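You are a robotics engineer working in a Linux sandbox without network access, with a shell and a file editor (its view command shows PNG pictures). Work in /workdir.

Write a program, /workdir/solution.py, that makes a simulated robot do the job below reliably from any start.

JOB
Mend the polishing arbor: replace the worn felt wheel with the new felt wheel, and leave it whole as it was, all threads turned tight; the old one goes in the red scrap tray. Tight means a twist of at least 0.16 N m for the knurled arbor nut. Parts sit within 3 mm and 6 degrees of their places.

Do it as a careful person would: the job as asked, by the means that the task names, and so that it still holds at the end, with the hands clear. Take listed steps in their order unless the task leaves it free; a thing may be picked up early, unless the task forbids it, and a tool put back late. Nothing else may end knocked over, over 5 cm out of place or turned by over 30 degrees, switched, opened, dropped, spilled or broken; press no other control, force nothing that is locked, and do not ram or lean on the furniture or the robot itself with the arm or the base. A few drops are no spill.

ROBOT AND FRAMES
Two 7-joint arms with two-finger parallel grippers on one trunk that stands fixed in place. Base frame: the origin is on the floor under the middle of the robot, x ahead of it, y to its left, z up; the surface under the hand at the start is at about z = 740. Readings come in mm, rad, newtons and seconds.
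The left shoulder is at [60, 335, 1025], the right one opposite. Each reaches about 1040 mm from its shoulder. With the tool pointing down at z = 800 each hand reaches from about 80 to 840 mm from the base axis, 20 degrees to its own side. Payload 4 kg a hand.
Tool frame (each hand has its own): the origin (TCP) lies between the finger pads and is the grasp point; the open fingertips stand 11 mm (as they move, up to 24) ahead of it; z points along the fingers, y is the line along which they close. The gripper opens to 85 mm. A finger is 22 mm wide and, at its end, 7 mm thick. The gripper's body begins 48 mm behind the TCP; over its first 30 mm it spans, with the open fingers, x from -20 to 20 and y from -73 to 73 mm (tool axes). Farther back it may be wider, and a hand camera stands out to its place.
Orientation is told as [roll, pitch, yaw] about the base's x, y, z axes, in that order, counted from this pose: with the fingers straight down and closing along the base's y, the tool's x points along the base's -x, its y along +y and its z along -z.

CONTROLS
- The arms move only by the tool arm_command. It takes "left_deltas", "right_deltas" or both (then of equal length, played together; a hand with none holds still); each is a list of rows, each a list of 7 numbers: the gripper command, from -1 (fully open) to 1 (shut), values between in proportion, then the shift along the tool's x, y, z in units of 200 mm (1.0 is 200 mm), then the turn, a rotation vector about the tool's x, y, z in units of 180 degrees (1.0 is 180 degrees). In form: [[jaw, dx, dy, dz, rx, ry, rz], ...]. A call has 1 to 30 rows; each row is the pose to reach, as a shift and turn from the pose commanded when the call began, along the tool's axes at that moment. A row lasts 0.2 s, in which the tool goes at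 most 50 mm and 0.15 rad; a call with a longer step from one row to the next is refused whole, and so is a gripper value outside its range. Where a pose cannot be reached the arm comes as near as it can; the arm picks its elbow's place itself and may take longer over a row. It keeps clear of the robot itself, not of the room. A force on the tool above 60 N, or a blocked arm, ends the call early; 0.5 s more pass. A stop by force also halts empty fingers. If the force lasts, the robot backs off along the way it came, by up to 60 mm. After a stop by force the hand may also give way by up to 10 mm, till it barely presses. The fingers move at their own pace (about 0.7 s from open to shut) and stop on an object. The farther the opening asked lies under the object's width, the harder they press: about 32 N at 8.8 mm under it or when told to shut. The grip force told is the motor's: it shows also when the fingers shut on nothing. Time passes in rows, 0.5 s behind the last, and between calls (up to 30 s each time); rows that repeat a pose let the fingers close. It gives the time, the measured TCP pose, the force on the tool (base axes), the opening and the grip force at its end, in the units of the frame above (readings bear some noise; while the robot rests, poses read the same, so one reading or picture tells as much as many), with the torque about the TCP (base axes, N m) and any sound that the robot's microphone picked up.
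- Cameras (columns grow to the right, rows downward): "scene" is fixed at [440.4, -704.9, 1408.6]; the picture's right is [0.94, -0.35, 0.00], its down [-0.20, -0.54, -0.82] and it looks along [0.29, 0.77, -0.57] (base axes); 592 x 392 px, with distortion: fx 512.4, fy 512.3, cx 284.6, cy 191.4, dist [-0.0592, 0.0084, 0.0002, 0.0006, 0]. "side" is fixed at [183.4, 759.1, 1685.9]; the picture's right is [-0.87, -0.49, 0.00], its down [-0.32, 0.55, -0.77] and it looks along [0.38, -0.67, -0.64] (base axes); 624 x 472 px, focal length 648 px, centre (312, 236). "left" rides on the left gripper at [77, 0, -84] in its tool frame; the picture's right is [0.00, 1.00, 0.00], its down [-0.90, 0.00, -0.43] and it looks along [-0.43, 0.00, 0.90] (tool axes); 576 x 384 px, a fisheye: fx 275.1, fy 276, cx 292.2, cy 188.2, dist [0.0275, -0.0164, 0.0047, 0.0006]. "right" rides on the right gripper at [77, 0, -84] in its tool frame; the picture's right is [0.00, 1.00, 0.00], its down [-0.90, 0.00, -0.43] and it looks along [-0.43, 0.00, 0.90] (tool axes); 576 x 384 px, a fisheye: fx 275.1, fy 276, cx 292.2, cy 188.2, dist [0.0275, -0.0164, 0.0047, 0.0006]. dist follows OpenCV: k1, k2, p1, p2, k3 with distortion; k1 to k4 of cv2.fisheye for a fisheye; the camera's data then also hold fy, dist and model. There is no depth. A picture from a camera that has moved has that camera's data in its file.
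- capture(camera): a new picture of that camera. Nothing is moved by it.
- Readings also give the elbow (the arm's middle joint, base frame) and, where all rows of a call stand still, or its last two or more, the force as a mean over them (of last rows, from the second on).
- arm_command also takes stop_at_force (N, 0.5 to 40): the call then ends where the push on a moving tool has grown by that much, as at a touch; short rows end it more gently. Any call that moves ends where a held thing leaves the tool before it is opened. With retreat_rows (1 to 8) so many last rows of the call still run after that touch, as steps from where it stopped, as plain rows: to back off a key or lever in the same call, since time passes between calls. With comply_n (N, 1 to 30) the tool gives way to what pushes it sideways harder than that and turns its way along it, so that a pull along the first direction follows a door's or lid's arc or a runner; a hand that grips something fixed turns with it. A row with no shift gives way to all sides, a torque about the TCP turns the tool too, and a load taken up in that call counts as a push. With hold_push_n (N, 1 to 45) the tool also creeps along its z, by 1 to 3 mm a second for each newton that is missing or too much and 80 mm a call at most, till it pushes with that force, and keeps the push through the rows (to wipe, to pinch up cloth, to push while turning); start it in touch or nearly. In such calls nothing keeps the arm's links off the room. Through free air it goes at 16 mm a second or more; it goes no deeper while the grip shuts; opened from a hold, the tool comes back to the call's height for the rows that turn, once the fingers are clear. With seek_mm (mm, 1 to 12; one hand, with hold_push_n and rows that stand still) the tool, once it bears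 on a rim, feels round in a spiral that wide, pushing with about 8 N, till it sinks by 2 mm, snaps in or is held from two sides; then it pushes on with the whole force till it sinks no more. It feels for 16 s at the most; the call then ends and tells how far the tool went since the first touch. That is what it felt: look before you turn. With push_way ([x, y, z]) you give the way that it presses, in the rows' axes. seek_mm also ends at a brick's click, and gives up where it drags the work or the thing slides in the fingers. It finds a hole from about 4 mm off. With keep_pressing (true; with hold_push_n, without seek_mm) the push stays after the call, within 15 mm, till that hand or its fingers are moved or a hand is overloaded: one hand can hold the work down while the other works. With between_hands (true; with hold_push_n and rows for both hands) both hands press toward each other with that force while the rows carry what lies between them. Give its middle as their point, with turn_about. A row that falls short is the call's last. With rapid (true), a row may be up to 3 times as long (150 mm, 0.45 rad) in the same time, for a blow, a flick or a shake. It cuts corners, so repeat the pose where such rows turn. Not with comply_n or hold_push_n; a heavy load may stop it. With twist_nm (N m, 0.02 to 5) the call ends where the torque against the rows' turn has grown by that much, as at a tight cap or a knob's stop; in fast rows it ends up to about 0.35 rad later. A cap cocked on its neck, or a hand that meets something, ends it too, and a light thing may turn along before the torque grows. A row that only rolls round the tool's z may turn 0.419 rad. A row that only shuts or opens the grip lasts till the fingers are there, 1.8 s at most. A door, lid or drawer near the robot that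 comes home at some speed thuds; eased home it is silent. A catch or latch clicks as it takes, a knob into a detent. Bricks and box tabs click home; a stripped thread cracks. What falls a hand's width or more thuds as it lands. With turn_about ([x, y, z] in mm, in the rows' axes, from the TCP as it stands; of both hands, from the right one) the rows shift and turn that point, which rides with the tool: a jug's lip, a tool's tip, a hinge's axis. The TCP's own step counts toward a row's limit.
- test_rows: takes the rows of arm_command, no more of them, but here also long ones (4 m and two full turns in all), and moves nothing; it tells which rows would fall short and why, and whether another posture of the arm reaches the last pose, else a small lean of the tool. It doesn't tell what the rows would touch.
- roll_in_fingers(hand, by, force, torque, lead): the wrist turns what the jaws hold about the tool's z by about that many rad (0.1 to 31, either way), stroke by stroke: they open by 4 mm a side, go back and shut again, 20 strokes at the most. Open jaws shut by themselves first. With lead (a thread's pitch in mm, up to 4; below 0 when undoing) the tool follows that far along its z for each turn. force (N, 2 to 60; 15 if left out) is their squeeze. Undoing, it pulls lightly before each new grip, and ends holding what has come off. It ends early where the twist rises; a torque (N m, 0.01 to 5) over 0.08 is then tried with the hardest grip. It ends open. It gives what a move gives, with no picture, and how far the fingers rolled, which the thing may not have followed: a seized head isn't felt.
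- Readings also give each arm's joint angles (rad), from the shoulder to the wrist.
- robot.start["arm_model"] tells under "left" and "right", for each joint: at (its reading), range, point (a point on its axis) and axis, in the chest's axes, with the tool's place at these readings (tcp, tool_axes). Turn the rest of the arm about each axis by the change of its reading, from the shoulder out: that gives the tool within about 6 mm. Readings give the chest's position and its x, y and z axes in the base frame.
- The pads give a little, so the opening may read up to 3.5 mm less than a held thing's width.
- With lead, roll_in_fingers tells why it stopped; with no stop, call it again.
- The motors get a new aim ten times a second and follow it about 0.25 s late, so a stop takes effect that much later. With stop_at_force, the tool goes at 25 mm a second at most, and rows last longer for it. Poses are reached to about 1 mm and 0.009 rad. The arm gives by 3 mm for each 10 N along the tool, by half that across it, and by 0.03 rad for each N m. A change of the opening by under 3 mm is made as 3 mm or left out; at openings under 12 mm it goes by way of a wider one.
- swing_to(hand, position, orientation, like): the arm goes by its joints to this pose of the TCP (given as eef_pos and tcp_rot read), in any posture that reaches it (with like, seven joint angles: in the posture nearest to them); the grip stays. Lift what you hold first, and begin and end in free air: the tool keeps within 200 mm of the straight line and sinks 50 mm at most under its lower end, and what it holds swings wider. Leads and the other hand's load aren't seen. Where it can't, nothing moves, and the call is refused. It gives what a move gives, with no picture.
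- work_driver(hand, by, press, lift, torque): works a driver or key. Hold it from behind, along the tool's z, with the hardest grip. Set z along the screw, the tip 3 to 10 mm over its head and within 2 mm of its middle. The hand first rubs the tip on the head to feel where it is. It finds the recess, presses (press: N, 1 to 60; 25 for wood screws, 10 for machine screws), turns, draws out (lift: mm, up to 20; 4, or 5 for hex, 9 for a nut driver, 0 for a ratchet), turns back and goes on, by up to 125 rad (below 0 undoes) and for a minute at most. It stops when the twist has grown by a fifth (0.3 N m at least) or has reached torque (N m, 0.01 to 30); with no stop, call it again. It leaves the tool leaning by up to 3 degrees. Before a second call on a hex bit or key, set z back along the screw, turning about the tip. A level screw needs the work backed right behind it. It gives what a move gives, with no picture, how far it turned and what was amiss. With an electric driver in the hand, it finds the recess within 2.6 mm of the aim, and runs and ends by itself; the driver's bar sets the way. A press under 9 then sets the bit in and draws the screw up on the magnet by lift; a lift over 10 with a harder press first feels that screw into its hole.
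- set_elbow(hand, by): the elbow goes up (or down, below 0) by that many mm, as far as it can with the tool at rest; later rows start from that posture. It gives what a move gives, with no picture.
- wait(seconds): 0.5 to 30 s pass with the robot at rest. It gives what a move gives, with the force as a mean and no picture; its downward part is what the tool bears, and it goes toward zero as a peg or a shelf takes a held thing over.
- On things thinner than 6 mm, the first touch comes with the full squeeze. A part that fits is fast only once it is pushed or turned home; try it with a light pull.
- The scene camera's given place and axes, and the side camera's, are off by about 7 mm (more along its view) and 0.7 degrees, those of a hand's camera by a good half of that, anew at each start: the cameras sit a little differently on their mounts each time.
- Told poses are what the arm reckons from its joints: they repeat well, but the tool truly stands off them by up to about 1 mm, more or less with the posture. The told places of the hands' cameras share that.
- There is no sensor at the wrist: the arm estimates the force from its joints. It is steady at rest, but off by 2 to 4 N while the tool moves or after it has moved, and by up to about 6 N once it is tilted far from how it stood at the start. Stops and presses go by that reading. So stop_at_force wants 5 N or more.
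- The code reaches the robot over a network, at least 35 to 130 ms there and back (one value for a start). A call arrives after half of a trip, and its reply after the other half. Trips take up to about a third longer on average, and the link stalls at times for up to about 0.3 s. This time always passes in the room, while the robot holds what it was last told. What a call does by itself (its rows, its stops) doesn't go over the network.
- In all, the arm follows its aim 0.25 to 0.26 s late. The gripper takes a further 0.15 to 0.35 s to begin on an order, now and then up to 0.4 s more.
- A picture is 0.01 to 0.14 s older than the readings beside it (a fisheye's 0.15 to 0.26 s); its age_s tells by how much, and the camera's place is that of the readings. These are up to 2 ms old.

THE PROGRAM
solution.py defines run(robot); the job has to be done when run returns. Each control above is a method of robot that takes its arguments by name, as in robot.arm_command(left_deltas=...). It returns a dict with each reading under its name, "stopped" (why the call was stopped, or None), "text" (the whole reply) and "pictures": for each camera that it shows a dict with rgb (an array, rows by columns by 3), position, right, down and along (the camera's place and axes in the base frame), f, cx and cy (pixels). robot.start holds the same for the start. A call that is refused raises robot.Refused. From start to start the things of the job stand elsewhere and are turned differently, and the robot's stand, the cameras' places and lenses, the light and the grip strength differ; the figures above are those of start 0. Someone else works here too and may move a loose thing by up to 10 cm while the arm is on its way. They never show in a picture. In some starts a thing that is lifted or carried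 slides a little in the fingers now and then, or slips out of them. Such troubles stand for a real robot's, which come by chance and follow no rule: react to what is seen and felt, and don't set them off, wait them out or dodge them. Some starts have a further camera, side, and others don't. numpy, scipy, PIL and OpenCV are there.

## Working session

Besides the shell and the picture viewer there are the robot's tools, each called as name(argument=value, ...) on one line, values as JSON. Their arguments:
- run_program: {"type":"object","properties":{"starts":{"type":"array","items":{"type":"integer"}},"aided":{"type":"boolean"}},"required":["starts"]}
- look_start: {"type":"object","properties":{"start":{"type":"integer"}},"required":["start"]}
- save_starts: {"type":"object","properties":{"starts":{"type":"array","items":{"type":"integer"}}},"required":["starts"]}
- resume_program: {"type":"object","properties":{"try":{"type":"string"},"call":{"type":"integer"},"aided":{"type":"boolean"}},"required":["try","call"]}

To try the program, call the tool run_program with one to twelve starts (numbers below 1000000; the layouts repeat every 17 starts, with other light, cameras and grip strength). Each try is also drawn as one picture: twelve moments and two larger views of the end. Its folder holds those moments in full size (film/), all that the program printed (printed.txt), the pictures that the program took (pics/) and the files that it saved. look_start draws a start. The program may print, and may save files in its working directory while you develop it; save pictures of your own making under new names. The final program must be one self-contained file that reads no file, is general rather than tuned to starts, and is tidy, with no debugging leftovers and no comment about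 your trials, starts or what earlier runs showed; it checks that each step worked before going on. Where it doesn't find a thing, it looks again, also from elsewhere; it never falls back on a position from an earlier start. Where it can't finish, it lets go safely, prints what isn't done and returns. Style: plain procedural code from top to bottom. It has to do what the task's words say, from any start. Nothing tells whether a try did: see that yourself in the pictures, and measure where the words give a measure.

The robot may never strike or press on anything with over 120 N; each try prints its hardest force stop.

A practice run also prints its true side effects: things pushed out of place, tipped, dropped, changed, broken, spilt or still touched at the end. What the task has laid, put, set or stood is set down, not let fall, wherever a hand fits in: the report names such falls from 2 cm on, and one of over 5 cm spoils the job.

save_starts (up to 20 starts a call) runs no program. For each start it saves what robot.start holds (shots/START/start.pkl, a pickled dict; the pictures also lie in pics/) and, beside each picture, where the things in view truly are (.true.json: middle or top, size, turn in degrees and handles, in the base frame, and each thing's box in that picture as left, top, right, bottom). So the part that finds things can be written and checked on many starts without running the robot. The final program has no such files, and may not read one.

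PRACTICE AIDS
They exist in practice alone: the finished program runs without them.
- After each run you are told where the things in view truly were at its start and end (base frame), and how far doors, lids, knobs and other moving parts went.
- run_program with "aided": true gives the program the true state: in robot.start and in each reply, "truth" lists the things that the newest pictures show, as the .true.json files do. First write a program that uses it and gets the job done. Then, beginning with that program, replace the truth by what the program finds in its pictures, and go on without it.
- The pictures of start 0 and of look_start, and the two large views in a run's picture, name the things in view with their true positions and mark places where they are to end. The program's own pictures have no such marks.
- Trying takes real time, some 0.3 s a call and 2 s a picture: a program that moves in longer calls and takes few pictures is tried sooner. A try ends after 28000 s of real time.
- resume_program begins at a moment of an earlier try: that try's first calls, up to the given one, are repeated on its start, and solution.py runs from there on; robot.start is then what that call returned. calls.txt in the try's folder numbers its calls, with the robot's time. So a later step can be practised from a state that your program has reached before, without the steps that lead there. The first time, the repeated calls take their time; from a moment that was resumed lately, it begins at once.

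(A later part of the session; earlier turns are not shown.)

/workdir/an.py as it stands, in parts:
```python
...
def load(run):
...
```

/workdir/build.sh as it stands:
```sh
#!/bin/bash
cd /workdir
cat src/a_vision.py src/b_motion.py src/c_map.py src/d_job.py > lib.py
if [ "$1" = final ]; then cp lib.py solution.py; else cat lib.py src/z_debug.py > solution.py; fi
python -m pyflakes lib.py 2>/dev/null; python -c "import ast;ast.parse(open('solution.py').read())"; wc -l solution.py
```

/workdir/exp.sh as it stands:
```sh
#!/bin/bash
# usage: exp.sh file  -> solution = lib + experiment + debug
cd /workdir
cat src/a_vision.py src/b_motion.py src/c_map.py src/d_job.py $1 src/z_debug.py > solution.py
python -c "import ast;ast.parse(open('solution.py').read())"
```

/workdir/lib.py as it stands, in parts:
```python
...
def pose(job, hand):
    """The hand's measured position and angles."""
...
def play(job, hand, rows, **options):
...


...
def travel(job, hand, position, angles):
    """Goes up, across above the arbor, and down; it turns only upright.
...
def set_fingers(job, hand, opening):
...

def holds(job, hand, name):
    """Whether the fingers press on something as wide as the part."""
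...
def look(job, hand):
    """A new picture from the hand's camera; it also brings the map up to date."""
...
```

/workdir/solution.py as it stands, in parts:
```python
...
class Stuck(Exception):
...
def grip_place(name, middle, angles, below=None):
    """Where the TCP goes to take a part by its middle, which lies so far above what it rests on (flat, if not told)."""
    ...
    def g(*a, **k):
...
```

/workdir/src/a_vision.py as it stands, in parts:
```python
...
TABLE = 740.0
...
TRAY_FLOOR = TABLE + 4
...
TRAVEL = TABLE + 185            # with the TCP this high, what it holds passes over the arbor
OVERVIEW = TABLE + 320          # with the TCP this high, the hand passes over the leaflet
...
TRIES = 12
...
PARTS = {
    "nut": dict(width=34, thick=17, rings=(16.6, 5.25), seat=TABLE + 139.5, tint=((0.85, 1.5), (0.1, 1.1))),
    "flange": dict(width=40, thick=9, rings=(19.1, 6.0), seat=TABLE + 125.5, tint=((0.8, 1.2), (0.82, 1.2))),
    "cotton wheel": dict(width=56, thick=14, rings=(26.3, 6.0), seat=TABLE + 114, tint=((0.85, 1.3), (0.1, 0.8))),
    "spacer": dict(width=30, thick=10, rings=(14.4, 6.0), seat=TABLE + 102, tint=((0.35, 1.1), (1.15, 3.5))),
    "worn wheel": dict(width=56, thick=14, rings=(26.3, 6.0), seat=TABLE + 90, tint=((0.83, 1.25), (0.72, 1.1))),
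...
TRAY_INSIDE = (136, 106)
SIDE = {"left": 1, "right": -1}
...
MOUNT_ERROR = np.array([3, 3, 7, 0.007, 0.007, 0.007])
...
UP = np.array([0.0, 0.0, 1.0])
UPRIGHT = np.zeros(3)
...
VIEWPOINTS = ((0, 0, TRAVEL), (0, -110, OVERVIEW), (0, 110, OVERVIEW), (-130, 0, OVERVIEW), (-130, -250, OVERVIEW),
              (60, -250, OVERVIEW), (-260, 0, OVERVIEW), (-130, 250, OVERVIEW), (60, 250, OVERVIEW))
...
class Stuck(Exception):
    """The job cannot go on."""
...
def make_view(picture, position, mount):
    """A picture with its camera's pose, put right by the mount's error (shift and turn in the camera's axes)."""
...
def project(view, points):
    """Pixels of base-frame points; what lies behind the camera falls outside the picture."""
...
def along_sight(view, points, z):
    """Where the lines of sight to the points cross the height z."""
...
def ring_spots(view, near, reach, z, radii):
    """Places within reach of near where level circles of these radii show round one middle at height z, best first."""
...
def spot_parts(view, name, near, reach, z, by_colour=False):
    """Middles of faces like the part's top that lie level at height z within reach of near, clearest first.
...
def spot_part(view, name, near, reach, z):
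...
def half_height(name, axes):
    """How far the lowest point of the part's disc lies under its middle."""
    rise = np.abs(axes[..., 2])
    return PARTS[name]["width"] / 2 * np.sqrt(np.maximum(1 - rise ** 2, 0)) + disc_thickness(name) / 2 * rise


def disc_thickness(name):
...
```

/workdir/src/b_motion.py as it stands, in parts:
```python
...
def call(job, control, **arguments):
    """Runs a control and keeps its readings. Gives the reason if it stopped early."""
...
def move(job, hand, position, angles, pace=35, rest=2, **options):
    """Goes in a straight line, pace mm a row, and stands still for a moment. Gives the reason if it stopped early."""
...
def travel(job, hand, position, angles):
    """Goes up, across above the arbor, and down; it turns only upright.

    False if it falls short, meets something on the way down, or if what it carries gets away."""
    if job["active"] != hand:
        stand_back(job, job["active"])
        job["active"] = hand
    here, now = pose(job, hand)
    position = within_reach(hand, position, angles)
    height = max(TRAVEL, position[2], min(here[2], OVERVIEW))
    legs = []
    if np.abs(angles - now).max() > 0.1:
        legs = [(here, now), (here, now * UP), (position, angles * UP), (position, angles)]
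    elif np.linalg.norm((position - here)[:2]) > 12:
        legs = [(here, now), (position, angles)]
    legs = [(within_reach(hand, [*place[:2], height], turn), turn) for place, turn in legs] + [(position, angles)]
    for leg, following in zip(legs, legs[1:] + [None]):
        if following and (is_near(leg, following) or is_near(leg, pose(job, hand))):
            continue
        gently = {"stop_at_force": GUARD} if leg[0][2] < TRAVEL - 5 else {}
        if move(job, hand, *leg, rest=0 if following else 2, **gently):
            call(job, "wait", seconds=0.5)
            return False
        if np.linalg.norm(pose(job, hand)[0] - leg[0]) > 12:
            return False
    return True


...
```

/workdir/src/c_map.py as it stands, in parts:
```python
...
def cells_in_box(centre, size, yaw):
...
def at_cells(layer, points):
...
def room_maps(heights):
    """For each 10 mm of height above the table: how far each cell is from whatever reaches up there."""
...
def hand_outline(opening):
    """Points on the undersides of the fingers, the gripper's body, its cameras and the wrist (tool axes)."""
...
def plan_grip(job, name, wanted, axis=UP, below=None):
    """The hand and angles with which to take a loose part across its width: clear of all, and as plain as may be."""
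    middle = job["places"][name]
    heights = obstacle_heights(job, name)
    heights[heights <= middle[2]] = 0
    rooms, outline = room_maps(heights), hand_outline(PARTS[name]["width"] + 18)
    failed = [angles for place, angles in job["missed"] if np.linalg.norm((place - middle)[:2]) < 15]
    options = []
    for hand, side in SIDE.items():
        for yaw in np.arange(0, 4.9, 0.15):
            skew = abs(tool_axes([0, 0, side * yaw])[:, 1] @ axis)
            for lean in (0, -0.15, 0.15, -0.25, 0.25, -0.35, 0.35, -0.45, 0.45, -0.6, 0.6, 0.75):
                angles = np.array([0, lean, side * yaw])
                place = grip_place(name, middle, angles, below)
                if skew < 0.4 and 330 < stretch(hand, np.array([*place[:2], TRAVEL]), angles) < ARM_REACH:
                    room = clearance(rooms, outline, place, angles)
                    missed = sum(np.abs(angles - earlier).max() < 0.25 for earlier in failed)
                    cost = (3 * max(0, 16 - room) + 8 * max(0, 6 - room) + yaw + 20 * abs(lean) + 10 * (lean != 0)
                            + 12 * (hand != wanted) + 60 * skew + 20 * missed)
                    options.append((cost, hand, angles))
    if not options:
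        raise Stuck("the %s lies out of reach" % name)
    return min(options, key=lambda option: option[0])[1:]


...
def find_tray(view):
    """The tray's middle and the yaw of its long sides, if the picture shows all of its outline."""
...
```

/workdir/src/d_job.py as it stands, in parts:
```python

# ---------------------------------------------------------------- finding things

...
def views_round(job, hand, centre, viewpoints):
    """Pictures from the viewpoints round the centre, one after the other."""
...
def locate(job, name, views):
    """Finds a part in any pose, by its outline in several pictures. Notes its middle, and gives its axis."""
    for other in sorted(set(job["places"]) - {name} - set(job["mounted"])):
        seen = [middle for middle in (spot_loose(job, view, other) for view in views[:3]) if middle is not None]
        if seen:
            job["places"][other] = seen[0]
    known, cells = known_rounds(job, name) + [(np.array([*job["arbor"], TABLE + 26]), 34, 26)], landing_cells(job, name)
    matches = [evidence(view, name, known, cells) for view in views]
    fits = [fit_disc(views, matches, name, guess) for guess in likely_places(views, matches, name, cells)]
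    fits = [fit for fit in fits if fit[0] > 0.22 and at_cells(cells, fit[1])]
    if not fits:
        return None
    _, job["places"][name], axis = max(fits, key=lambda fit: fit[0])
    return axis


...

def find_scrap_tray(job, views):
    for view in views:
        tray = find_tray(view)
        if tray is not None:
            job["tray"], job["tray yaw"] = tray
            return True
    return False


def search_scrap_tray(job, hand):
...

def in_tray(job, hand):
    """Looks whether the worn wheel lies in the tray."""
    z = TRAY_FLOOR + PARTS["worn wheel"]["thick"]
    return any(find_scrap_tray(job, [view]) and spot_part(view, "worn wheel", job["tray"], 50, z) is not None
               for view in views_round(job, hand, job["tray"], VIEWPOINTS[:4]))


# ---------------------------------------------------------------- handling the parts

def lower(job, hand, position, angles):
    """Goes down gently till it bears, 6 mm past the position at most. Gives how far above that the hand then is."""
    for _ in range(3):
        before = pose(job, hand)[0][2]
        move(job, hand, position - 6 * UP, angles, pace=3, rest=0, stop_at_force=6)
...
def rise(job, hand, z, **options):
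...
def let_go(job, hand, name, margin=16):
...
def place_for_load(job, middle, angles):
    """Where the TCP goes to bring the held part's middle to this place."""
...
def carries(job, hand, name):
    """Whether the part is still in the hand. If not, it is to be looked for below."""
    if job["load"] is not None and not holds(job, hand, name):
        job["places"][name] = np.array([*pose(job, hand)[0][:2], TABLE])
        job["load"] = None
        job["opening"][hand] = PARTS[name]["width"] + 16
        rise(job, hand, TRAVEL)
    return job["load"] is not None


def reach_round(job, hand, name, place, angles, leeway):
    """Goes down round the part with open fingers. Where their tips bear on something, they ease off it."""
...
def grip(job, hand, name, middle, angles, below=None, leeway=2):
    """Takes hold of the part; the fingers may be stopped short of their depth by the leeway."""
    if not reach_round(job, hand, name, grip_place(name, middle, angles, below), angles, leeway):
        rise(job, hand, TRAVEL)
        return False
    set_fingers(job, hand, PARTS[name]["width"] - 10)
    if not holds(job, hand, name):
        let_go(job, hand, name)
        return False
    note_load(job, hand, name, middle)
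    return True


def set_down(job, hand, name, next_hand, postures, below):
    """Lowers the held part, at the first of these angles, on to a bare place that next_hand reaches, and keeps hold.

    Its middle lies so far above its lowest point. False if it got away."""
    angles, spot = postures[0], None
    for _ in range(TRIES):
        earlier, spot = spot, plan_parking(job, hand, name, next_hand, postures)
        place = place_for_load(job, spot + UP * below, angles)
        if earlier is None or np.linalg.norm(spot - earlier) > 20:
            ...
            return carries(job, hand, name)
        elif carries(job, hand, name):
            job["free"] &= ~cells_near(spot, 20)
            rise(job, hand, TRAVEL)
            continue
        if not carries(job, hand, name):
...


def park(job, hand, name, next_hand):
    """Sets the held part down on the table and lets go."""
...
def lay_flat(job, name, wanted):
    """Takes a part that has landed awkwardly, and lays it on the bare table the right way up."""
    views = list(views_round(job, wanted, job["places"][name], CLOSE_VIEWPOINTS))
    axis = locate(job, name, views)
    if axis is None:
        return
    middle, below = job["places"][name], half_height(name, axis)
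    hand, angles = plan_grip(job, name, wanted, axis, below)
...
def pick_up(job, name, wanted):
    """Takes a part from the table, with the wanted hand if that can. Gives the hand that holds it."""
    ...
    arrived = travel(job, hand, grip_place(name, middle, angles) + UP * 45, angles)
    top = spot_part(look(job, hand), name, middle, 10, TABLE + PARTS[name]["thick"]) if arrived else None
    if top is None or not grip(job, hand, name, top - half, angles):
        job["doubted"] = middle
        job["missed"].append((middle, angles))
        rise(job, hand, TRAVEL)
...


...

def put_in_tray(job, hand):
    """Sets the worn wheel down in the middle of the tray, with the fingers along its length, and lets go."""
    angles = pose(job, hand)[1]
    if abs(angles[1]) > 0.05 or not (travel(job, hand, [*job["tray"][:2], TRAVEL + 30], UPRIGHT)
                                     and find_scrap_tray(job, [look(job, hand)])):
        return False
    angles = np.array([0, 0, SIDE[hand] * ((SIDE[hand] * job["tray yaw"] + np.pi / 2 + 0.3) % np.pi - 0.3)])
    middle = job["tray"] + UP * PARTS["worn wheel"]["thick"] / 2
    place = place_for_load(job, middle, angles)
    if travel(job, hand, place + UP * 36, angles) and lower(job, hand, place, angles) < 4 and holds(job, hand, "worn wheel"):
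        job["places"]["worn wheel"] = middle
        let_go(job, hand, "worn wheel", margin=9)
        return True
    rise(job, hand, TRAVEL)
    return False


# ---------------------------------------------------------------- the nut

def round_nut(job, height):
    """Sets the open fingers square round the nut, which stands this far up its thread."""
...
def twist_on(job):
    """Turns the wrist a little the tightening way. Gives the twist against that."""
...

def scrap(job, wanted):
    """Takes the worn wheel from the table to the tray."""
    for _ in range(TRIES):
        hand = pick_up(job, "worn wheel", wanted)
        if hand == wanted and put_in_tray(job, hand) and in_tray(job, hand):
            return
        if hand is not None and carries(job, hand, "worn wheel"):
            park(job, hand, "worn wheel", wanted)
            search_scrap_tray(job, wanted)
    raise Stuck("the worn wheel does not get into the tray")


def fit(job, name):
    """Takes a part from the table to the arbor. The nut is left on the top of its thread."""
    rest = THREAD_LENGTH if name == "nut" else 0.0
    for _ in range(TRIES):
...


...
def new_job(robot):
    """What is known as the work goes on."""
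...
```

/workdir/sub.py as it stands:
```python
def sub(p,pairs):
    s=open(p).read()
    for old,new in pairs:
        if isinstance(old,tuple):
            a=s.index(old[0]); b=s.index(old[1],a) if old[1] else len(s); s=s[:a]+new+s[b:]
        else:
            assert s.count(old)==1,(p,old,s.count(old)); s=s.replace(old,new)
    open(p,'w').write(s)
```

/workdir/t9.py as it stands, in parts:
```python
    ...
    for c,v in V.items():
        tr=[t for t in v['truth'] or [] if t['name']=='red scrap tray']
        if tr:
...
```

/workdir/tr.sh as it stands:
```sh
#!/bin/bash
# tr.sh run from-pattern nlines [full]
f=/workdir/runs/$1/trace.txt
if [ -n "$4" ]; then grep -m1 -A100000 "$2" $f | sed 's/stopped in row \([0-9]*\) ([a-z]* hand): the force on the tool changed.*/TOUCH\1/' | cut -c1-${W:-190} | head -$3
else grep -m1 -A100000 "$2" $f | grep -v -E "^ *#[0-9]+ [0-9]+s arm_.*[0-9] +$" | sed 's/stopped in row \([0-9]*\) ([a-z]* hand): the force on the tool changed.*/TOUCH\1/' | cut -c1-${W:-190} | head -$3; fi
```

```bash
cd /workdir; python - <<'E'
from sub import sub
sub('src/c_map.py',[
('''    rooms, outline = room_maps(heights), hand_outline(PARTS[name]["width"] + 18)
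    failed =''','''    rooms, outline = room_maps(heights), np.vstack([hand_outline(PARTS[name]["width"] + gap) for gap in (0, 18)])
    failed ='''),
])
sub('src/d_job.py',[
(('def in_tray(','# ------'),'''def in_tray(job, hand):
    """Looks whether the worn wheel lies flat inside the tray."""
    wheel = PARTS["worn wheel"]
    for view in views_round(job, hand, job["tray"], VIEWPOINTS[:4]):
        if find_scrap_tray(job, [view]):
            inside = cells_in_box(job["tray"], np.subtract(TRAY_INSIDE, wheel["width"] - 12), job["tray yaw"])
            tops = spot_parts(view, "worn wheel", job["tray"], 55, TRAY_FLOOR + wheel["thick"])
            if any(at_cells(inside, top) for top in tops):
                return True
    return False


'''),
('''    axis = locate(job, name, views)
    if axis is None:
        return
''','''    find_scrap_tray(job, views)
    axis = locate(job, name, views)
    if axis is None:
        return
'''),
(('def put_in_tray(','# ------'),'''def put_in_tray(job, hand):
    """Sets the worn wheel down in the middle of the tray, with the fingers along its length, and lets go.

    It keeps hold if the tray is not where it was, or if the wheel does not get down to its floor."""
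    name, side = "worn wheel", SIDE[hand]
    if not (abs(pose(job, hand)[1][1]) < 0.05 and travel(job, hand, [*job["tray"][:2], TRAVEL + 30], UPRIGHT)
            and find_scrap_tray(job, [look(job, hand)])):
        return
    angles = UP * side * ((side * job["tray yaw"] + np.pi / 2 + 0.3) % np.pi - 0.3)
    middle = job["tray"] + UP * PARTS[name]["thick"] / 2
    place = place_for_load(job, middle, angles)
    if travel(job, hand, place + UP * 36, angles) and lower(job, hand, place, angles) < 4 and holds(job, hand, name):
        job["places"][name] = middle
        let_go(job, hand, name, margin=9)
    else:
        rise(job, hand, TRAVEL)


'''),
(('def scrap(','def fit('),'''def scrap(job, wanted):
    """Takes the worn wheel from the table to the tray."""
    for _ in range(TRIES):
        hand = pick_up(job, "worn wheel", wanted)
        if hand == wanted:
            put_in_tray(job, hand)
        if hand is not None and carries(job, hand, "worn wheel"):
            park(job, hand, "worn wheel", wanted)
            search_scrap_tray(job, wanted)
        elif np.linalg.norm(job["places"]["worn wheel"] - job["tray"]) < 120 and in_tray(job, wanted):
            return
    raise Stuck("the worn wheel does not get into the tray")


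'''),
])
E
cat > m3.py <<'E'
from an import *
for run in ('017_start10','017_start16','017_start13'):
    V,calls=load(run); out=[]
    for k,v in V.items():
        T=[t for t in v['truth'] or [] if 'worn' in t['name']]; R=[t for t in v['truth'] or [] if 'red scrap' in t['name']]
        if not T or not R or v['hand']!='left': continue
        d=np.subtract(T[0]['centre'],R[0]['top'])
        if np.linalg.norm(d[:2])>110 or T[0]['centre'][2]>790: continue
        tr=find_tray(v)
        if tr is None: out.append('%d:-'%k); continue
        inside=cells_in_box(tr[0],np.subtract(TRAY_INSIDE,44),tr[1])
        tops=spot_parts(v,'worn wheel',tr[0],55,TRAY_FLOOR+14)
        out.append('%d:%s t%s %s'%(k,np.round(d).astype(int).tolist(),T[0]['tilt'],'IN' if any(at_cells(inside,t) for t in tops) else 'no%d'%len(tops)))
    print(run,'; '.join(out).replace(', ',','))
E
python m3.py
```

```text
017_start10 212:[-12,-1,7] t0 IN; 214:[-12,-1,7] t0 IN; 216:[-12,-1,7] t0 IN; 218:[-12,-1,7] t0 IN; 220:[-12,-1,7] t0 IN; 222:[-12,-1,7] t0 IN; 259:[-23,-36,7] t0 IN; 261:[-23,-36,7] t0 IN; 263:[-23,-36,7] t0 IN; 265:[-23,-36,7] t0 IN; 267:[-23,-36,7] t0 IN; 269:[-23,-36,7] t0 IN; 279:[-23,-36,7] t0 IN; 281:[-23,-36,7] t0 IN; 283:[-23,-36,7] t0 IN; 285:[-23,-36,7] t0 IN; 287:[-23,-36,7] t0 IN; 289:[-23,-36,7] t0 IN; 300:[-23,-36,7] t0 IN; 302:[-23,-36,7] t0 IN; 304:[-23,-36,7] t0 IN; 306:[-23,-36,7] t0 IN; 308:[-23,-36,7] t0 IN; 310:[-23,-36,7] t0 IN; 322:[-23,-43,7] t0 IN; 324:[-23,-43,7] t0 IN; 326:[-23,-43,7] t0 IN; 328:[-23,-43,7] t0 IN; 330:[-23,-43,7] t0 IN; 332:[-23,-43,7] t0 IN; 340:[-23,-43,7] t0 IN; 342:[-23,-43,7] t0 IN; 344:[-23,-43,7] t0 IN; 346:[-23,-43,7] t0 IN; 348:[-23,-43,7] t0 IN; 350:[-23,-43,7] t0 IN; 358:[-23,-43,7] t0 IN; 360:[-23,-43,7] t0 IN; 362:[-23,-43,7] t0 IN;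 364:[-23,-43,7] t0 IN; 366:[-23,-43,7] t0 IN; 368:[-23,-43,7] t0 IN; 378:[-23,-43,7] t0 IN; 380:[-23,-43,7] t0 IN; 382:[-23,-43,7] t0 IN; 384:[-23,-43,7] t0 IN; 386:[-23,-43,7] t0 IN; 388:[-23,-43,7] t0 IN
017_start16 233:[19,-31,7] t0 IN; 235:[19,-31,7] t0 IN; 237:[19,-31,7] t0 IN; 239:[19,-31,7] t0 IN; 241:[19,-31,7] t0 IN; 243:[19,-31,7] t0 IN; 254:[19,-31,7] t0 IN; 256:[19,-31,7] t0 IN; 258:[19,-31,7] t0 IN; 260:[19,-31,7] t0 IN; 262:[19,-31,7] t0 IN; 264:[19,-31,7] t0 IN; 400:[-2,1,7] t0 IN
017_start13 315:[-88,-34,3] t180 no0; 317:[-88,-34,3] t180 no0; 319:[-88,-34,3] t180 no0; 321:[-88,-34,3] t180 no0; 323:-; 325:[-88,-34,3] t180 no0; 359:[-90,-29,3] t180 no0; 361:[-90,-29,3] t180 no0; 363:[-90,-29,3] t180 no0; 365:[-90,-29,3] t180 no0; 367:-; 369:[-90,-29,3] t180 no0; 380:[-94,-21,3] t180 no0; 382:[-94,-21,3] t180 no0; 384:[-94,-21,3] t180 no0; 386:[-94,-21,3] t180 no0; 388:-; 390:[-94,-21,3] t180 no0; 426:[-87,-19,19] t143 no0; 428:[-87,-19,19] t143 no0; 430:[-87,-19,19] t143 no0; 432:[-87,-19,19] t143 no0; 434:-; 436:[-87,-19,19] t143 no0; 479:[-3,-1,7] t180 IN; 512:[-3,-1,7] t180 IN; 524:-; 526:[-3,-1,7] t180 IN; 529:[-3,-1,7] t180 IN
```

```bash
cd /workdir; cat > e3.py <<'E'

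def run(robot):
    job = new_job(robot)
    def nut():
        return [t for t in robot.capture(camera="right")["truth"] if "nut" in t["name"]][0]
    travel(job, "right", [620, -150, OVERVIEW], UPRIGHT)
    job["arbor"] = np.array(nut()["centre"][:2], float)
    round_nut(job, 0)
    play(job, "right", [[0, 0, 0, 0, 0, 0.1 / np.pi]])
    idle = np.mean([twist_on(job) for _ in range(10)])
    print("idle %.2f yaw %s" % (idle, nut()["yaw"]))
    set_fingers(job, "right", PARTS["nut"]["width"] - 12)
    out = []
    for k in range(16):
        t = twist_on(job) - idle
        out.append("%.2f@%s" % (t, nut()["yaw"]))
        if t > 0.75: break
    print(" ".join(out))
    let_go(job, "right", "nut")
E
./exp.sh e3.py; tail -2 runs/015_start42/calls.txt | cut -c1-150; tail -2 runs/015_start35/calls.txt | cut -c1-150; tail -2 runs/015_start39/calls.txt | cut -c1-150
```

```text
362 1022.2 s arm_command
363 1025.8 s arm_command
352 978.1 s arm_command
353 981.0 s arm_command
362 997.0 s arm_command
363 1000.0 s arm_command
```

resume_program(try="015_start42", call=363, aided=true)

```text
start 42: the program ran to its end; ended at 1073 s after 54 calls; force stops 0; side effects: none; picture: runs/018_start42/film.png
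truly, at the start (base frame, mm): sisal wheel middle [700.0, -150.0, 806.0], turned -90.0 degrees; new felt wheel middle [573.0, -196.0, 747.0], turned 67.0 degrees; cotton wheel middle [700.0, -150.0, 854.0], turned -90.0 degrees; arbor flange middle [700.0, -150.0, 865.0], turned -90.0 degrees; knurled arbor nut middle [700.0, -150.0, 879.0], turned -90.0 degrees; worn felt wheel middle [700.0, -150.0, 830.0], turned -90.0 degrees; red scrap tray top [740.0, 100.0, 744.0], turned -90.0 degrees
truly, at the end (base frame, mm): sisal wheel middle [700.0, -150.0, 806.0], turned -90.0 degrees; new felt wheel middle [700.0, -150.0, 830.0], turned 68.0 degrees; cotton wheel middle [700.0, -150.0, 854.0], turned -89.0 degrees; arbor flange middle [700.0, -150.0, 865.0], turned -86.0 degrees; knurled arbor nut middle [700.0, -150.0, 879.0], turned -13.0 degrees; worn felt wheel middle [736.0, 100.0, 751.0], turned -90.0 degrees; red scrap tray top [740.0, 100.0, 744.0], turned -90.0 degrees; scrap tray middle [740.0, 100.0, 755.0], turned -90.0 degrees; leaflet middle [1012.0, -273.0, 873.0], turned -103.0 degrees; steel test ball middle [581.0, 252.0, 752.0], turned -78.0 degrees; odds tin middle [581.0, 252.0, 749.0], turned -78.0 degrees
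idle 0.08 yaw -13.0
0.23@-13.0 0.24@-13.0 0.22@-13.0 0.18@-13.0 0.11@-13.0 0.08@-13.0 0.16@-13.0 0.10@-13.0 0.13@-13.0 0.11@-13.0 0.08@-13.0 0.12@-13.0 0.09@-13.0 0.01@-13.0 0.00@-13.0 0.13@-13.0
```

resume_program(try="015_start35", call=353, aided=true)

```text
start 35: the program ran to its end; ended at 1015 s after 39 calls; force stops 0; side effects: none; picture: runs/019_start35/film.png
truly, at the start (base frame, mm): arbor flange middle [600.0, -100.0, 794.0], turned -90.0 degrees; sisal wheel middle [600.0, -100.0, 806.0], turned -90.0 degrees; new felt wheel middle [459.0, -137.0, 747.0], turned 71.0 degrees; cotton wheel middle [600.0, -100.0, 854.0], turned -90.0 degrees; arbor flange middle [600.0, -100.0, 865.0], turned -90.0 degrees; knurled arbor nut middle [600.0, -100.0, 879.0], turned -90.0 degrees; worn felt wheel middle [600.0, -100.0, 830.0], turned -90.0 degrees; red scrap tray top [640.0, 150.0, 744.0], turned -90.0 degrees; steel test ball middle [492.0, 242.0, 752.0], turned -91.0 degrees; odds tin middle [492.0, 242.0, 749.0], turned -91.0 degrees; scrap tray middle [640.0, 150.0, 755.0], turned -90.0 degrees
truly, at the end (base frame, mm): arbor flange middle [600.0, -100.0, 794.0], turned -90.0 degrees; sisal wheel middle [600.0, -100.0, 806.0], turned -90.0 degrees; new felt wheel middle [600.0, -100.0, 830.0], turned 72.0 degrees; cotton wheel middle [600.0, -100.0, 854.0], turned -90.0 degrees; arbor flange middle [600.0, -100.0, 865.0], turned -86.0 degrees; knurled arbor nut middle [600.0, -100.0, 879.0], turned -1.0 degrees; worn felt wheel middle [640.0, 150.0, 751.0], turned -83.0 degrees; red scrap tray top [640.0, 150.0, 744.0], turned -90.0 degrees; scrap tray middle [640.0, 150.0, 755.0], turned -90.0 degrees; leaflet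 middle [884.0, 8.0, 873.0], turned -69.0 degrees; steel test ball middle [492.0, 242.0, 752.0], turned -91.0 degrees; odds tin middle [492.0, 242.0, 749.0], turned -91.0 degrees
idle 0.15 yaw 1.0
0.19@1.0 0.37@1.0 0.37@0.0 0.45@-1.0 0.52@-1.0 0.60@-1.0 0.64@-1.0 0.72@-1.0 0.78@-1.0
```

```bash
cd /workdir; grep -v capture runs/018_start42/trace.txt | cut -c1-130 | sed -n 1,42p; echo; W=130 ./tr.sh 015_start42 "^tighten" 24 1
```

```text
#1 1029s arm_ r [619.5, -149.2, 1060.4] [-0.002, -0.002, -0.001] F[0.4, -0.8, -1.3] Tz-0.01 o85.2 g0.0   
#3 1031s arm_ r [678.4, -156.5, 1059.9] [0.002, 0.005, -0.995] F[0.4, -1.4, -1.1] Tz-0.05 o50.5 g0.1   
#4 1038s arm_ r [699.9, -150.6, 917.7] [-0.002, -0.004, -1.002] F[-0.3, -0.2, -1.6] Tz0.01 o50.5 g0.1 {'stop_at_force': '14.00'}  
#5 1040s arm_ r [700.5, -150.3, 896.5] [-0.002, -0.004, -1.004] F[-0.4, -0.9, -1.0] Tz0.04 o50.5 g0.0 {'stop_at_force': '14.00'}  
#6 1041s arm_ r [700.1, -149.8, 896.1] [0.0, 0.005, -1.002] F[0.0, -0.5, -1.1] Tz0.03 o50.5 g0.0 {'stop_at_force': '14.00'}  
#7 1042s arm_ r [700.1, -149.9, 896.0] [0.0, 0.005, -1.098] F[0.5, -1.4, -1.0] Tz0.05 o50.5 g0.0   
#8 1043s arm_ r [700.1, -150.0, 896.0] [0.0, 0.005, -1.113] F[0.4, -0.8, -1.2] Tz0.06 o50.5 g0.0   
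#9 1044s arm_ r [700.1, -150.0, 896.1] [0.0, 0.006, -1.129] F[0.6, 0.0, -0.6] Tz0.11 o50.5 g0.1   
#10 1044s arm_ r [700.1, -150.0, 896.2] [0.0, 0.005, -1.14] F[0.1, -0.2, -0.8] Tz0.13 o50.5 g0.0   
#11 1045s arm_ r [700.2, -150.2, 896.2] [0.0, 0.005, -1.157] F[0.2, 0.0, -0.7] Tz0.09 o50.5 g0.0   
#12 1046s arm_ r [700.2, -150.2, 896.2] [0.0, 0.005, -1.175] F[0.6, 0.0, -0.9] Tz0.03 o50.5 g0.1   
#13 1047s arm_ r [700.1, -150.2, 896.3] [0.0, 0.005, -1.188] F[0.5, 0.0, -1.0] Tz0.07 o50.5 g0.0   
#14 1048s arm_ r [700.1, -150.2, 896.4] [0.0, 0.005, -1.204] F[0.0, -0.6, -0.7] Tz0.1 o50.5 g0.0   
#15 1048s arm_ r [700.1, -150.2, 896.4] [0.0, 0.005, -1.22] F[-0.5, -1.2, -0.7] Tz0.09 o50.5 g0.0   
#16 1049s arm_ r [700.0, -150.1, 896.4] [0.0, 0.005, -1.234] F[-0.4, -1.0, -1.2] Tz0.04 o50.5 g0.1   
#17 1050s arm_ r [700.0, -150.1, 896.4] [0.0, 0.005, -1.25] F[-0.6, -0.7, -1.1] Tz0.05 o50.5 g0.1   
#19 1052s arm_ r [699.8, -150.2, 896.8] [0.0, 0.005, -1.25] F[-1.4, -1.0, -0.6] Tz0.04 o34.0 g39.3   
#20 1053s arm_ r [699.8, -150.2, 896.8] [0.0, 0.005, -1.25] F[-0.8, -1.2, 1.0] Tz0.31 o34.0 g40.0   
#22 1054s arm_ r [699.8, -150.2, 896.7] [0.0, 0.005, -1.267] F[-0.3, -1.9, 1.5] Tz0.32 o34.0 g39.8   
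#24 1055s arm_ r [699.8, -150.2, 896.6] [0.0, 0.006, -1.286] F[0.5, -1.4, -0.2] Tz0.3 o34.0 g39.2   
#26 1056s arm_ r [699.8, -150.1, 896.4] [0.002, 0.005, -1.297] F[-0.3, -1.4, -0.6] Tz0.26 o34.0 g39.7   
#28 1057s arm_ r [700.0, -149.9, 896.1] [0.002, 0.005, -1.318] F[0.3, -1.2, -1.2] Tz0.19 o34.0 g40.0   
#30 1058s arm_ r [700.0, -149.9, 895.9] [0.0, 0.005, -1.332] F[-0.3, -0.9, -1.2] Tz0.16 o34.0 g39.5   
#32 1058s arm_ r [700.0, -149.9, 895.8] [0.002, 0.005, -1.346] F[-0.3, -0.6, -1.4] Tz0.24 o33.5 g39.7   
#34 1060s arm_ r [700.0, -149.9, 895.6] [0.0, 0.004, -1.363] F[0.3, -1.9, -1.4] Tz0.18 o33.5 g39.8   
#36 1061s arm_ r [700.0, -149.7, 895.6] [0.002, 0.004, -1.377] F[0.3, -2.9, -1.3] Tz0.21 o33.5 g39.1   
#38 1062s arm_ r [699.8, -149.7, 895.3] [0.001, 0.002, -1.391] F[0.4, -2.7, -0.9] Tz0.19 o33.5 g39.6   
#40 1064s arm_ r [699.8, -149.6, 895.3] [0.002, 0.007, -1.407] F[-0.3, -1.2, -1.5] Tz0.16 o33.5 g39.3   
#42 1065s arm_ r [699.8, -149.5, 895.3] [0.0, 0.007, -1.421] F[-0.4, -1.1, -2.2] Tz0.2 o33.5 g40.1   
#44 1066s arm_ r [699.9, -149.6, 895.3] [0.0, 0.007, -1.44] F[-1.3, -1.4, -1.7] Tz0.17 o33.5 g39.4   
#46 1066s arm_ r [699.9, -149.5, 895.3] [0.0, 0.007, -1.456] F[-1.0, -1.3, -1.7] Tz0.09 o33.2 g39.6   
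#48 1068s arm_ r [699.9, -149.6, 895.3] [0.0, 0.007, -1.473] F[-1.2, -0.7, -1.6] Tz0.08 o33.2 g38.5   
#50 1068s arm_ r [699.9, -149.5, 895.4] [-0.002, 0.009, -1.485] F[-1.4, -0.7, -1.5] Tz0.21 o33.2 g39.2   
let_go(right, nut)
  #52 1071s arm_ r [699.9, -149.3, 896.3] [-0.002, 0.009, -1.485] F[-0.6, -1.9, -2.1] Tz0.12 o50.0 g0.0   
  #53 1072s arm_ r [699.6, -149.1, 916.2] [0.0, 0.009, -1.485] F[-0.6, -1.2, -2.1] Tz0.01 o50.0 g0.0   
  #54 1073s arm_ r [699.7, -149.3, 924.5] [-0.002, 0.009, -1.485] F[0.6, -1.1, -1.5] Tz0.08 o50.0 g0.1   

tighten()
  #347 1007s arm_ r [699.9, -150.3, 918.3] [0.003, -0.002, -0.998] F[0.4, -0.9, -1.6] Tz0.1 o50.0 g0.0 {'stop_at_force': '14.00'} 
  #348 1009s arm_ r [700.2, -150.5, 895.4] [0.004, 0.007, -0.999] F[-0.2, -0.1, -0.6] Tz0.05 o50.0 g0.1 {'stop_at_force': '14.00'}
  #349 1010s arm_ r [700.1, -150.6, 895.8] [0.004, 0.007, -1.101] F[0.6, -0.8, -0.4] Tz0.07 o50.0 g0.0   
  #350 1010s arm_ r [700.0, -150.5, 895.6] [0.003, 0.007, -1.116] F[-0.1, -0.7, -0.9] Tz0.13 o50.0 g0.2   
  #351 1011s arm_ r [700.0, -150.4, 895.7] [0.004, 0.007, -1.131] F[-0.5, -0.5, -0.7] Tz0.12 o50.0 g0.1   
  #352 1012s arm_ r [699.9, -150.4, 895.7] [0.004, 0.007, -1.145] F[-0.8, -0.6, -0.5] Tz0.09 o50.0 g0.1   
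  #353 1013s arm_ r [699.9, -150.4, 895.8] [0.003, 0.009, -1.16] F[-0.8, -0.6, -0.5] Tz0.04 o50.0 g0.1   
  #354 1014s arm_ r [699.9, -150.4, 895.9] [0.004, 0.009, -1.175] F[-0.8, -0.5, -0.5] Tz0.07 o50.0 g0.1   
  #355 1015s arm_ r [699.9, -150.4, 895.9] [0.004, 0.009, -1.19] F[-0.4, -0.6, 0.1] Tz0.08 o50.0 g0.1   
  #356 1016s arm_ r [700.0, -150.4, 896.2] [0.004, 0.009, -1.19] F[0.0, -0.5, 0.4] Tz0.1 o33.5 g39.3   
  #357 1017s arm_ r [700.0, -150.3, 896.2] [0.002, 0.009, -1.199] F[-0.1, -0.9, 0.3] Tz0.35 o33.5 g39.6   
  #358 1018s arm_ r [700.0, -150.3, 896.1] [0.002, 0.009, -1.206] F[-0.2, -1.1, -0.2] Tz0.42 o33.5 g39.9   
  #359 1019s arm_ r [700.0, -150.3, 895.9] [0.0, 0.007, -1.222] F[0.2, -0.9, -0.7] Tz0.42 o34.0 g39.2   
  let_go(right, nut)
    #360 1020s arm_ r [700.1, -150.6, 895.8] [0.0, 0.007, -1.234] F[-0.1, -1.0, -0.7] Tz0.02 o49.5 g0.1   
    #361 1021s arm_ r [699.6, -150.2, 915.6] [0.0, 0.007, -1.234] F[1.4, -0.7, -2.6] Tz0.04 o49.5 g0.0   
    #362 1022s arm_ r [699.6, -150.3, 924.8] [0.0, 0.007, -1.234] F[0.6, 0.0, -2.3] Tz-0.03 o49.5 g0.1   
#363 1026s arm_ r [380.2, -379.3, 1061.2] [-0.004, 0.002, -0.002] F[0.0, -0.8, -1.2] Tz-0.13 o85.2 g0.0   
real 1243 s {'arm_command': '652.52', 'capture': '59.41', 'roll_in_fingers': '499.98', 'wait': '0.83'}
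```

```bash
cd /workdir; ./build.sh final; awk 'length>120{print FILENAME":"FNR": "$0}' src/[a-d]_*.py; python - <<'E'
import ast,re
s=open('/workdir/solution.py').read(); t=ast.parse(s)
names=[n.name for n in t.body if isinstance(n,(ast.FunctionDef,ast.ClassDef))]+[x.id for n in t.body if isinstance(n,ast.Assign) for x in n.targets]
use=[n.id for n in ast.walk(t) if isinstance(n,ast.Name) and isinstance(n.ctx,ast.Load)]
print('unused top-level:',[n for n in names if n not in use])
import builtins
for f in t.body:
    if isinstance(f,ast.FunctionDef):
        st={n.id for n in ast.walk(f) if isinstance(n,ast.Name) and isinstance(n.ctx,ast.Store)}|{a.arg for g in ast.walk(f) if isinstance(g,(ast.FunctionDef,ast.Lambda)) for a in g.args.args+([g.args.kwarg] if g.args.kwarg else [])}|{g.name for g in ast.walk(f) if isinstance(g,ast.FunctionDef) and g is not f}|{h.name for h in ast.walk(f) if isinstance(h,ast.ExceptHandler) and h.name}
        ld={n.id for n in ast.walk(f) if isinstance(n,ast.Name) and isinstance(n.ctx,ast.Load)}
        u=st-ld-{'_'}; und=ld-st-set(names)-set(dir(builtins))-{'cv2','np','least_squares','Rotation'}
        sh=st&set(names)
        if u or und or sh: print(f.name,'unused',u,'undefined',und,'shadow',sh)
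E
```

```text
1295 solution.py
src/a_vision.py:147:     return (hue > -0.14) & (hue < 0.4) & (((depth > 0.33) & (g > 0.33 * mat[1])) | ((depth > 0.12) & (g > 0.7 * mat[1])))
src/a_vision.py:256:         for guess in ring_spots(view, along_sight(view, [*near[:2], z], level), reach, level, ((rim + radius) / 2, bore)):
src/b_motion.py:172:         pixels = [project(make_view(view, view["told"], x[:6]), [*x[6:], centre[2]]) - pixel for view, pixel in sightings]
src/b_motion.py:177:     best = least_squares(misfit, [*np.zeros(6), *centre[:2]], x_scale=[1, 1, 1, 0.003, 0.003, 0.003, 1, 1], loss="soft_l1")
unused top-level: ['run']
half_height unused set() undefined set() shadow {'rise'}
locate unused set() undefined set() shadow {'fit'}
```

```bash
cd /workdir; python - <<'E'
from sub import sub
sub('src/a_vision.py',[
('''    return (hue > -0.14) & (hue < 0.4) & (((depth > 0.33) & (g > 0.33 * mat[1])) | ((depth > 0.12) & (g > 0.7 * mat[1])))
''','''    shaded, lit = (depth > 0.33) & (g > 0.33 * mat[1]), (depth > 0.12) & (g > 0.7 * mat[1])
    return (hue > -0.14) & (hue < 0.4) & (shaded | lit)
'''),
('''        for guess in ring_spots(view, along_sight(view, [*near[:2], z], level), reach, level, ((rim + radius) / 2, bore)):
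''','''        around = along_sight(view, [*near[:2], z], level)
        for guess in ring_spots(view, around, reach, level, ((rim + radius) / 2, bore)):
'''),
('''    rise = np.abs(axes[..., 2])
    return PARTS[name]["width"] / 2 * np.sqrt(np.maximum(1 - rise ** 2, 0)) + disc_thickness(name) / 2 * rise
''','''    level = np.abs(axes[..., 2])
    return PARTS[name]["width"] / 2 * np.sqrt(np.maximum(1 - level ** 2, 0)) + disc_thickness(name) / 2 * level
'''),
])
sub('src/b_motion.py',[
('''        pixels = [project(make_view(view, view["told"], x[:6]), [*x[6:], centre[2]]) - pixel for view, pixel in sightings]
        return np.concatenate([np.ravel(pixels) / 0.5, x[:6] / MOUNT_ERROR])
''','''        mount, middle = x[:6], [*x[6:], centre[2]]
        pixels = [project(make_view(view, view["told"], mount), middle) - pixel for view, pixel in sightings]
        return np.concatenate([np.ravel(pixels) / 0.5, mount / MOUNT_ERROR])
'''),
('''    best = least_squares(misfit, [*np.zeros(6), *centre[:2]], x_scale=[1, 1, 1, 0.003, 0.003, 0.003, 1, 1], loss="soft_l1")
''','''    scales = [1, 1, 1, 0.003, 0.003, 0.003, 1, 1]
    best = least_squares(misfit, [*np.zeros(6), *centre[:2]], x_scale=scales, loss="soft_l1")
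'''),
('''        if move(job, hand, *leg, rest=0 if following else 2, **gently):
            call(job, "wait", seconds=0.5)
''','''        stopped = move(job, hand, *leg, rest=0 if following else 2, **gently)
        if stopped:
            print("On its way the %s hand halted (%s)." % (hand, stopped.split(";")[0]))
            call(job, "wait", seconds=0.5)
'''),
])
sub('src/d_job.py',[
('''    fits = [fit for fit in fits if fit[0] > 0.22 and at_cells(cells, fit[1])]
    if not fits:
        return None
    _, job["places"][name], axis = max(fits, key=lambda fit: fit[0])
''','''    fits = [(score, middle, axis) for score, middle, axis in fits if score > 0.22 and at_cells(cells, middle)]
    if not fits:
        return None
    _, job["places"][name], axis = max(fits, key=lambda each: each[0])
'''),
('''    if job["load"] is not None and not holds(job, hand, name):
''','''    if job["load"] is not None and not holds(job, hand, name):
        print("The %s has slipped from the fingers." % name)
'''),
('''    if not reach_round(job, hand, name, grip_place(name, middle, angles, below), angles, leeway):
''','''    if not reach_round(job, hand, name, grip_place(name, middle, angles, below), angles, leeway):
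        print("The fingers met something on their way round the %s." % name)
'''),
('''    if not holds(job, hand, name):
        let_go(job, hand, name)
''','''    if not holds(job, hand, name):
        print("The fingers did not get hold of the %s." % name)
        let_go(job, hand, name)
'''),
('''    top = spot_part(look(job, hand), name, middle, 10, TABLE + PARTS[name]["thick"]) if arrived else None
    if top is None or not grip(job, hand, name, top - half, angles):
''','''    top = spot_part(look(job, hand), name, middle, 10, TABLE + PARTS[name]["thick"]) if arrived else None
    if top is None or not grip(job, hand, name, top - half, angles):
        print("Looking for the %s again." % name)
'''),
('''        if carries(job, hand, name):
            park(job, hand, name, "right")
''','''        if carries(job, hand, name):
            print("Setting the %s down to take it afresh." % name)
            park(job, hand, name, "right")
'''),
('''    """Takes a part that has landed awkwardly, and lays it on the bare table the right way up."""
''','''    """Takes a part that has landed awkwardly, and lays it on the bare table the right way up."""
    print("The %s has to be laid straight first." % name)
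'''),
])
E
./build.sh final; awk 'length>120{print FILENAME":"FNR": "$0}' solution.py; grep -n -i "trial\|debug\|truth\|start [0-9]\|open(\|pickle" solution.py; grep -n "STOP" runs/015_start38/trace.txt | grep "left the tool" | cut -c1-400; cp -r src old/src_020
```

```text
1307 solution.py
362:    #207 623s arm_ r [659.7, -331.1, 800.0] [0.007, -0.004, -0.007] F[-2.1, 0.9, -1.1] Tz-0.05 o46.0 g0.1  STOP stopped in row 4 (right hand): the held thing left the tool; the commanded pose is now the measured one 
```

```bash
cd /workdir; ./exp.sh e2.py
```

```text
(no output)
```

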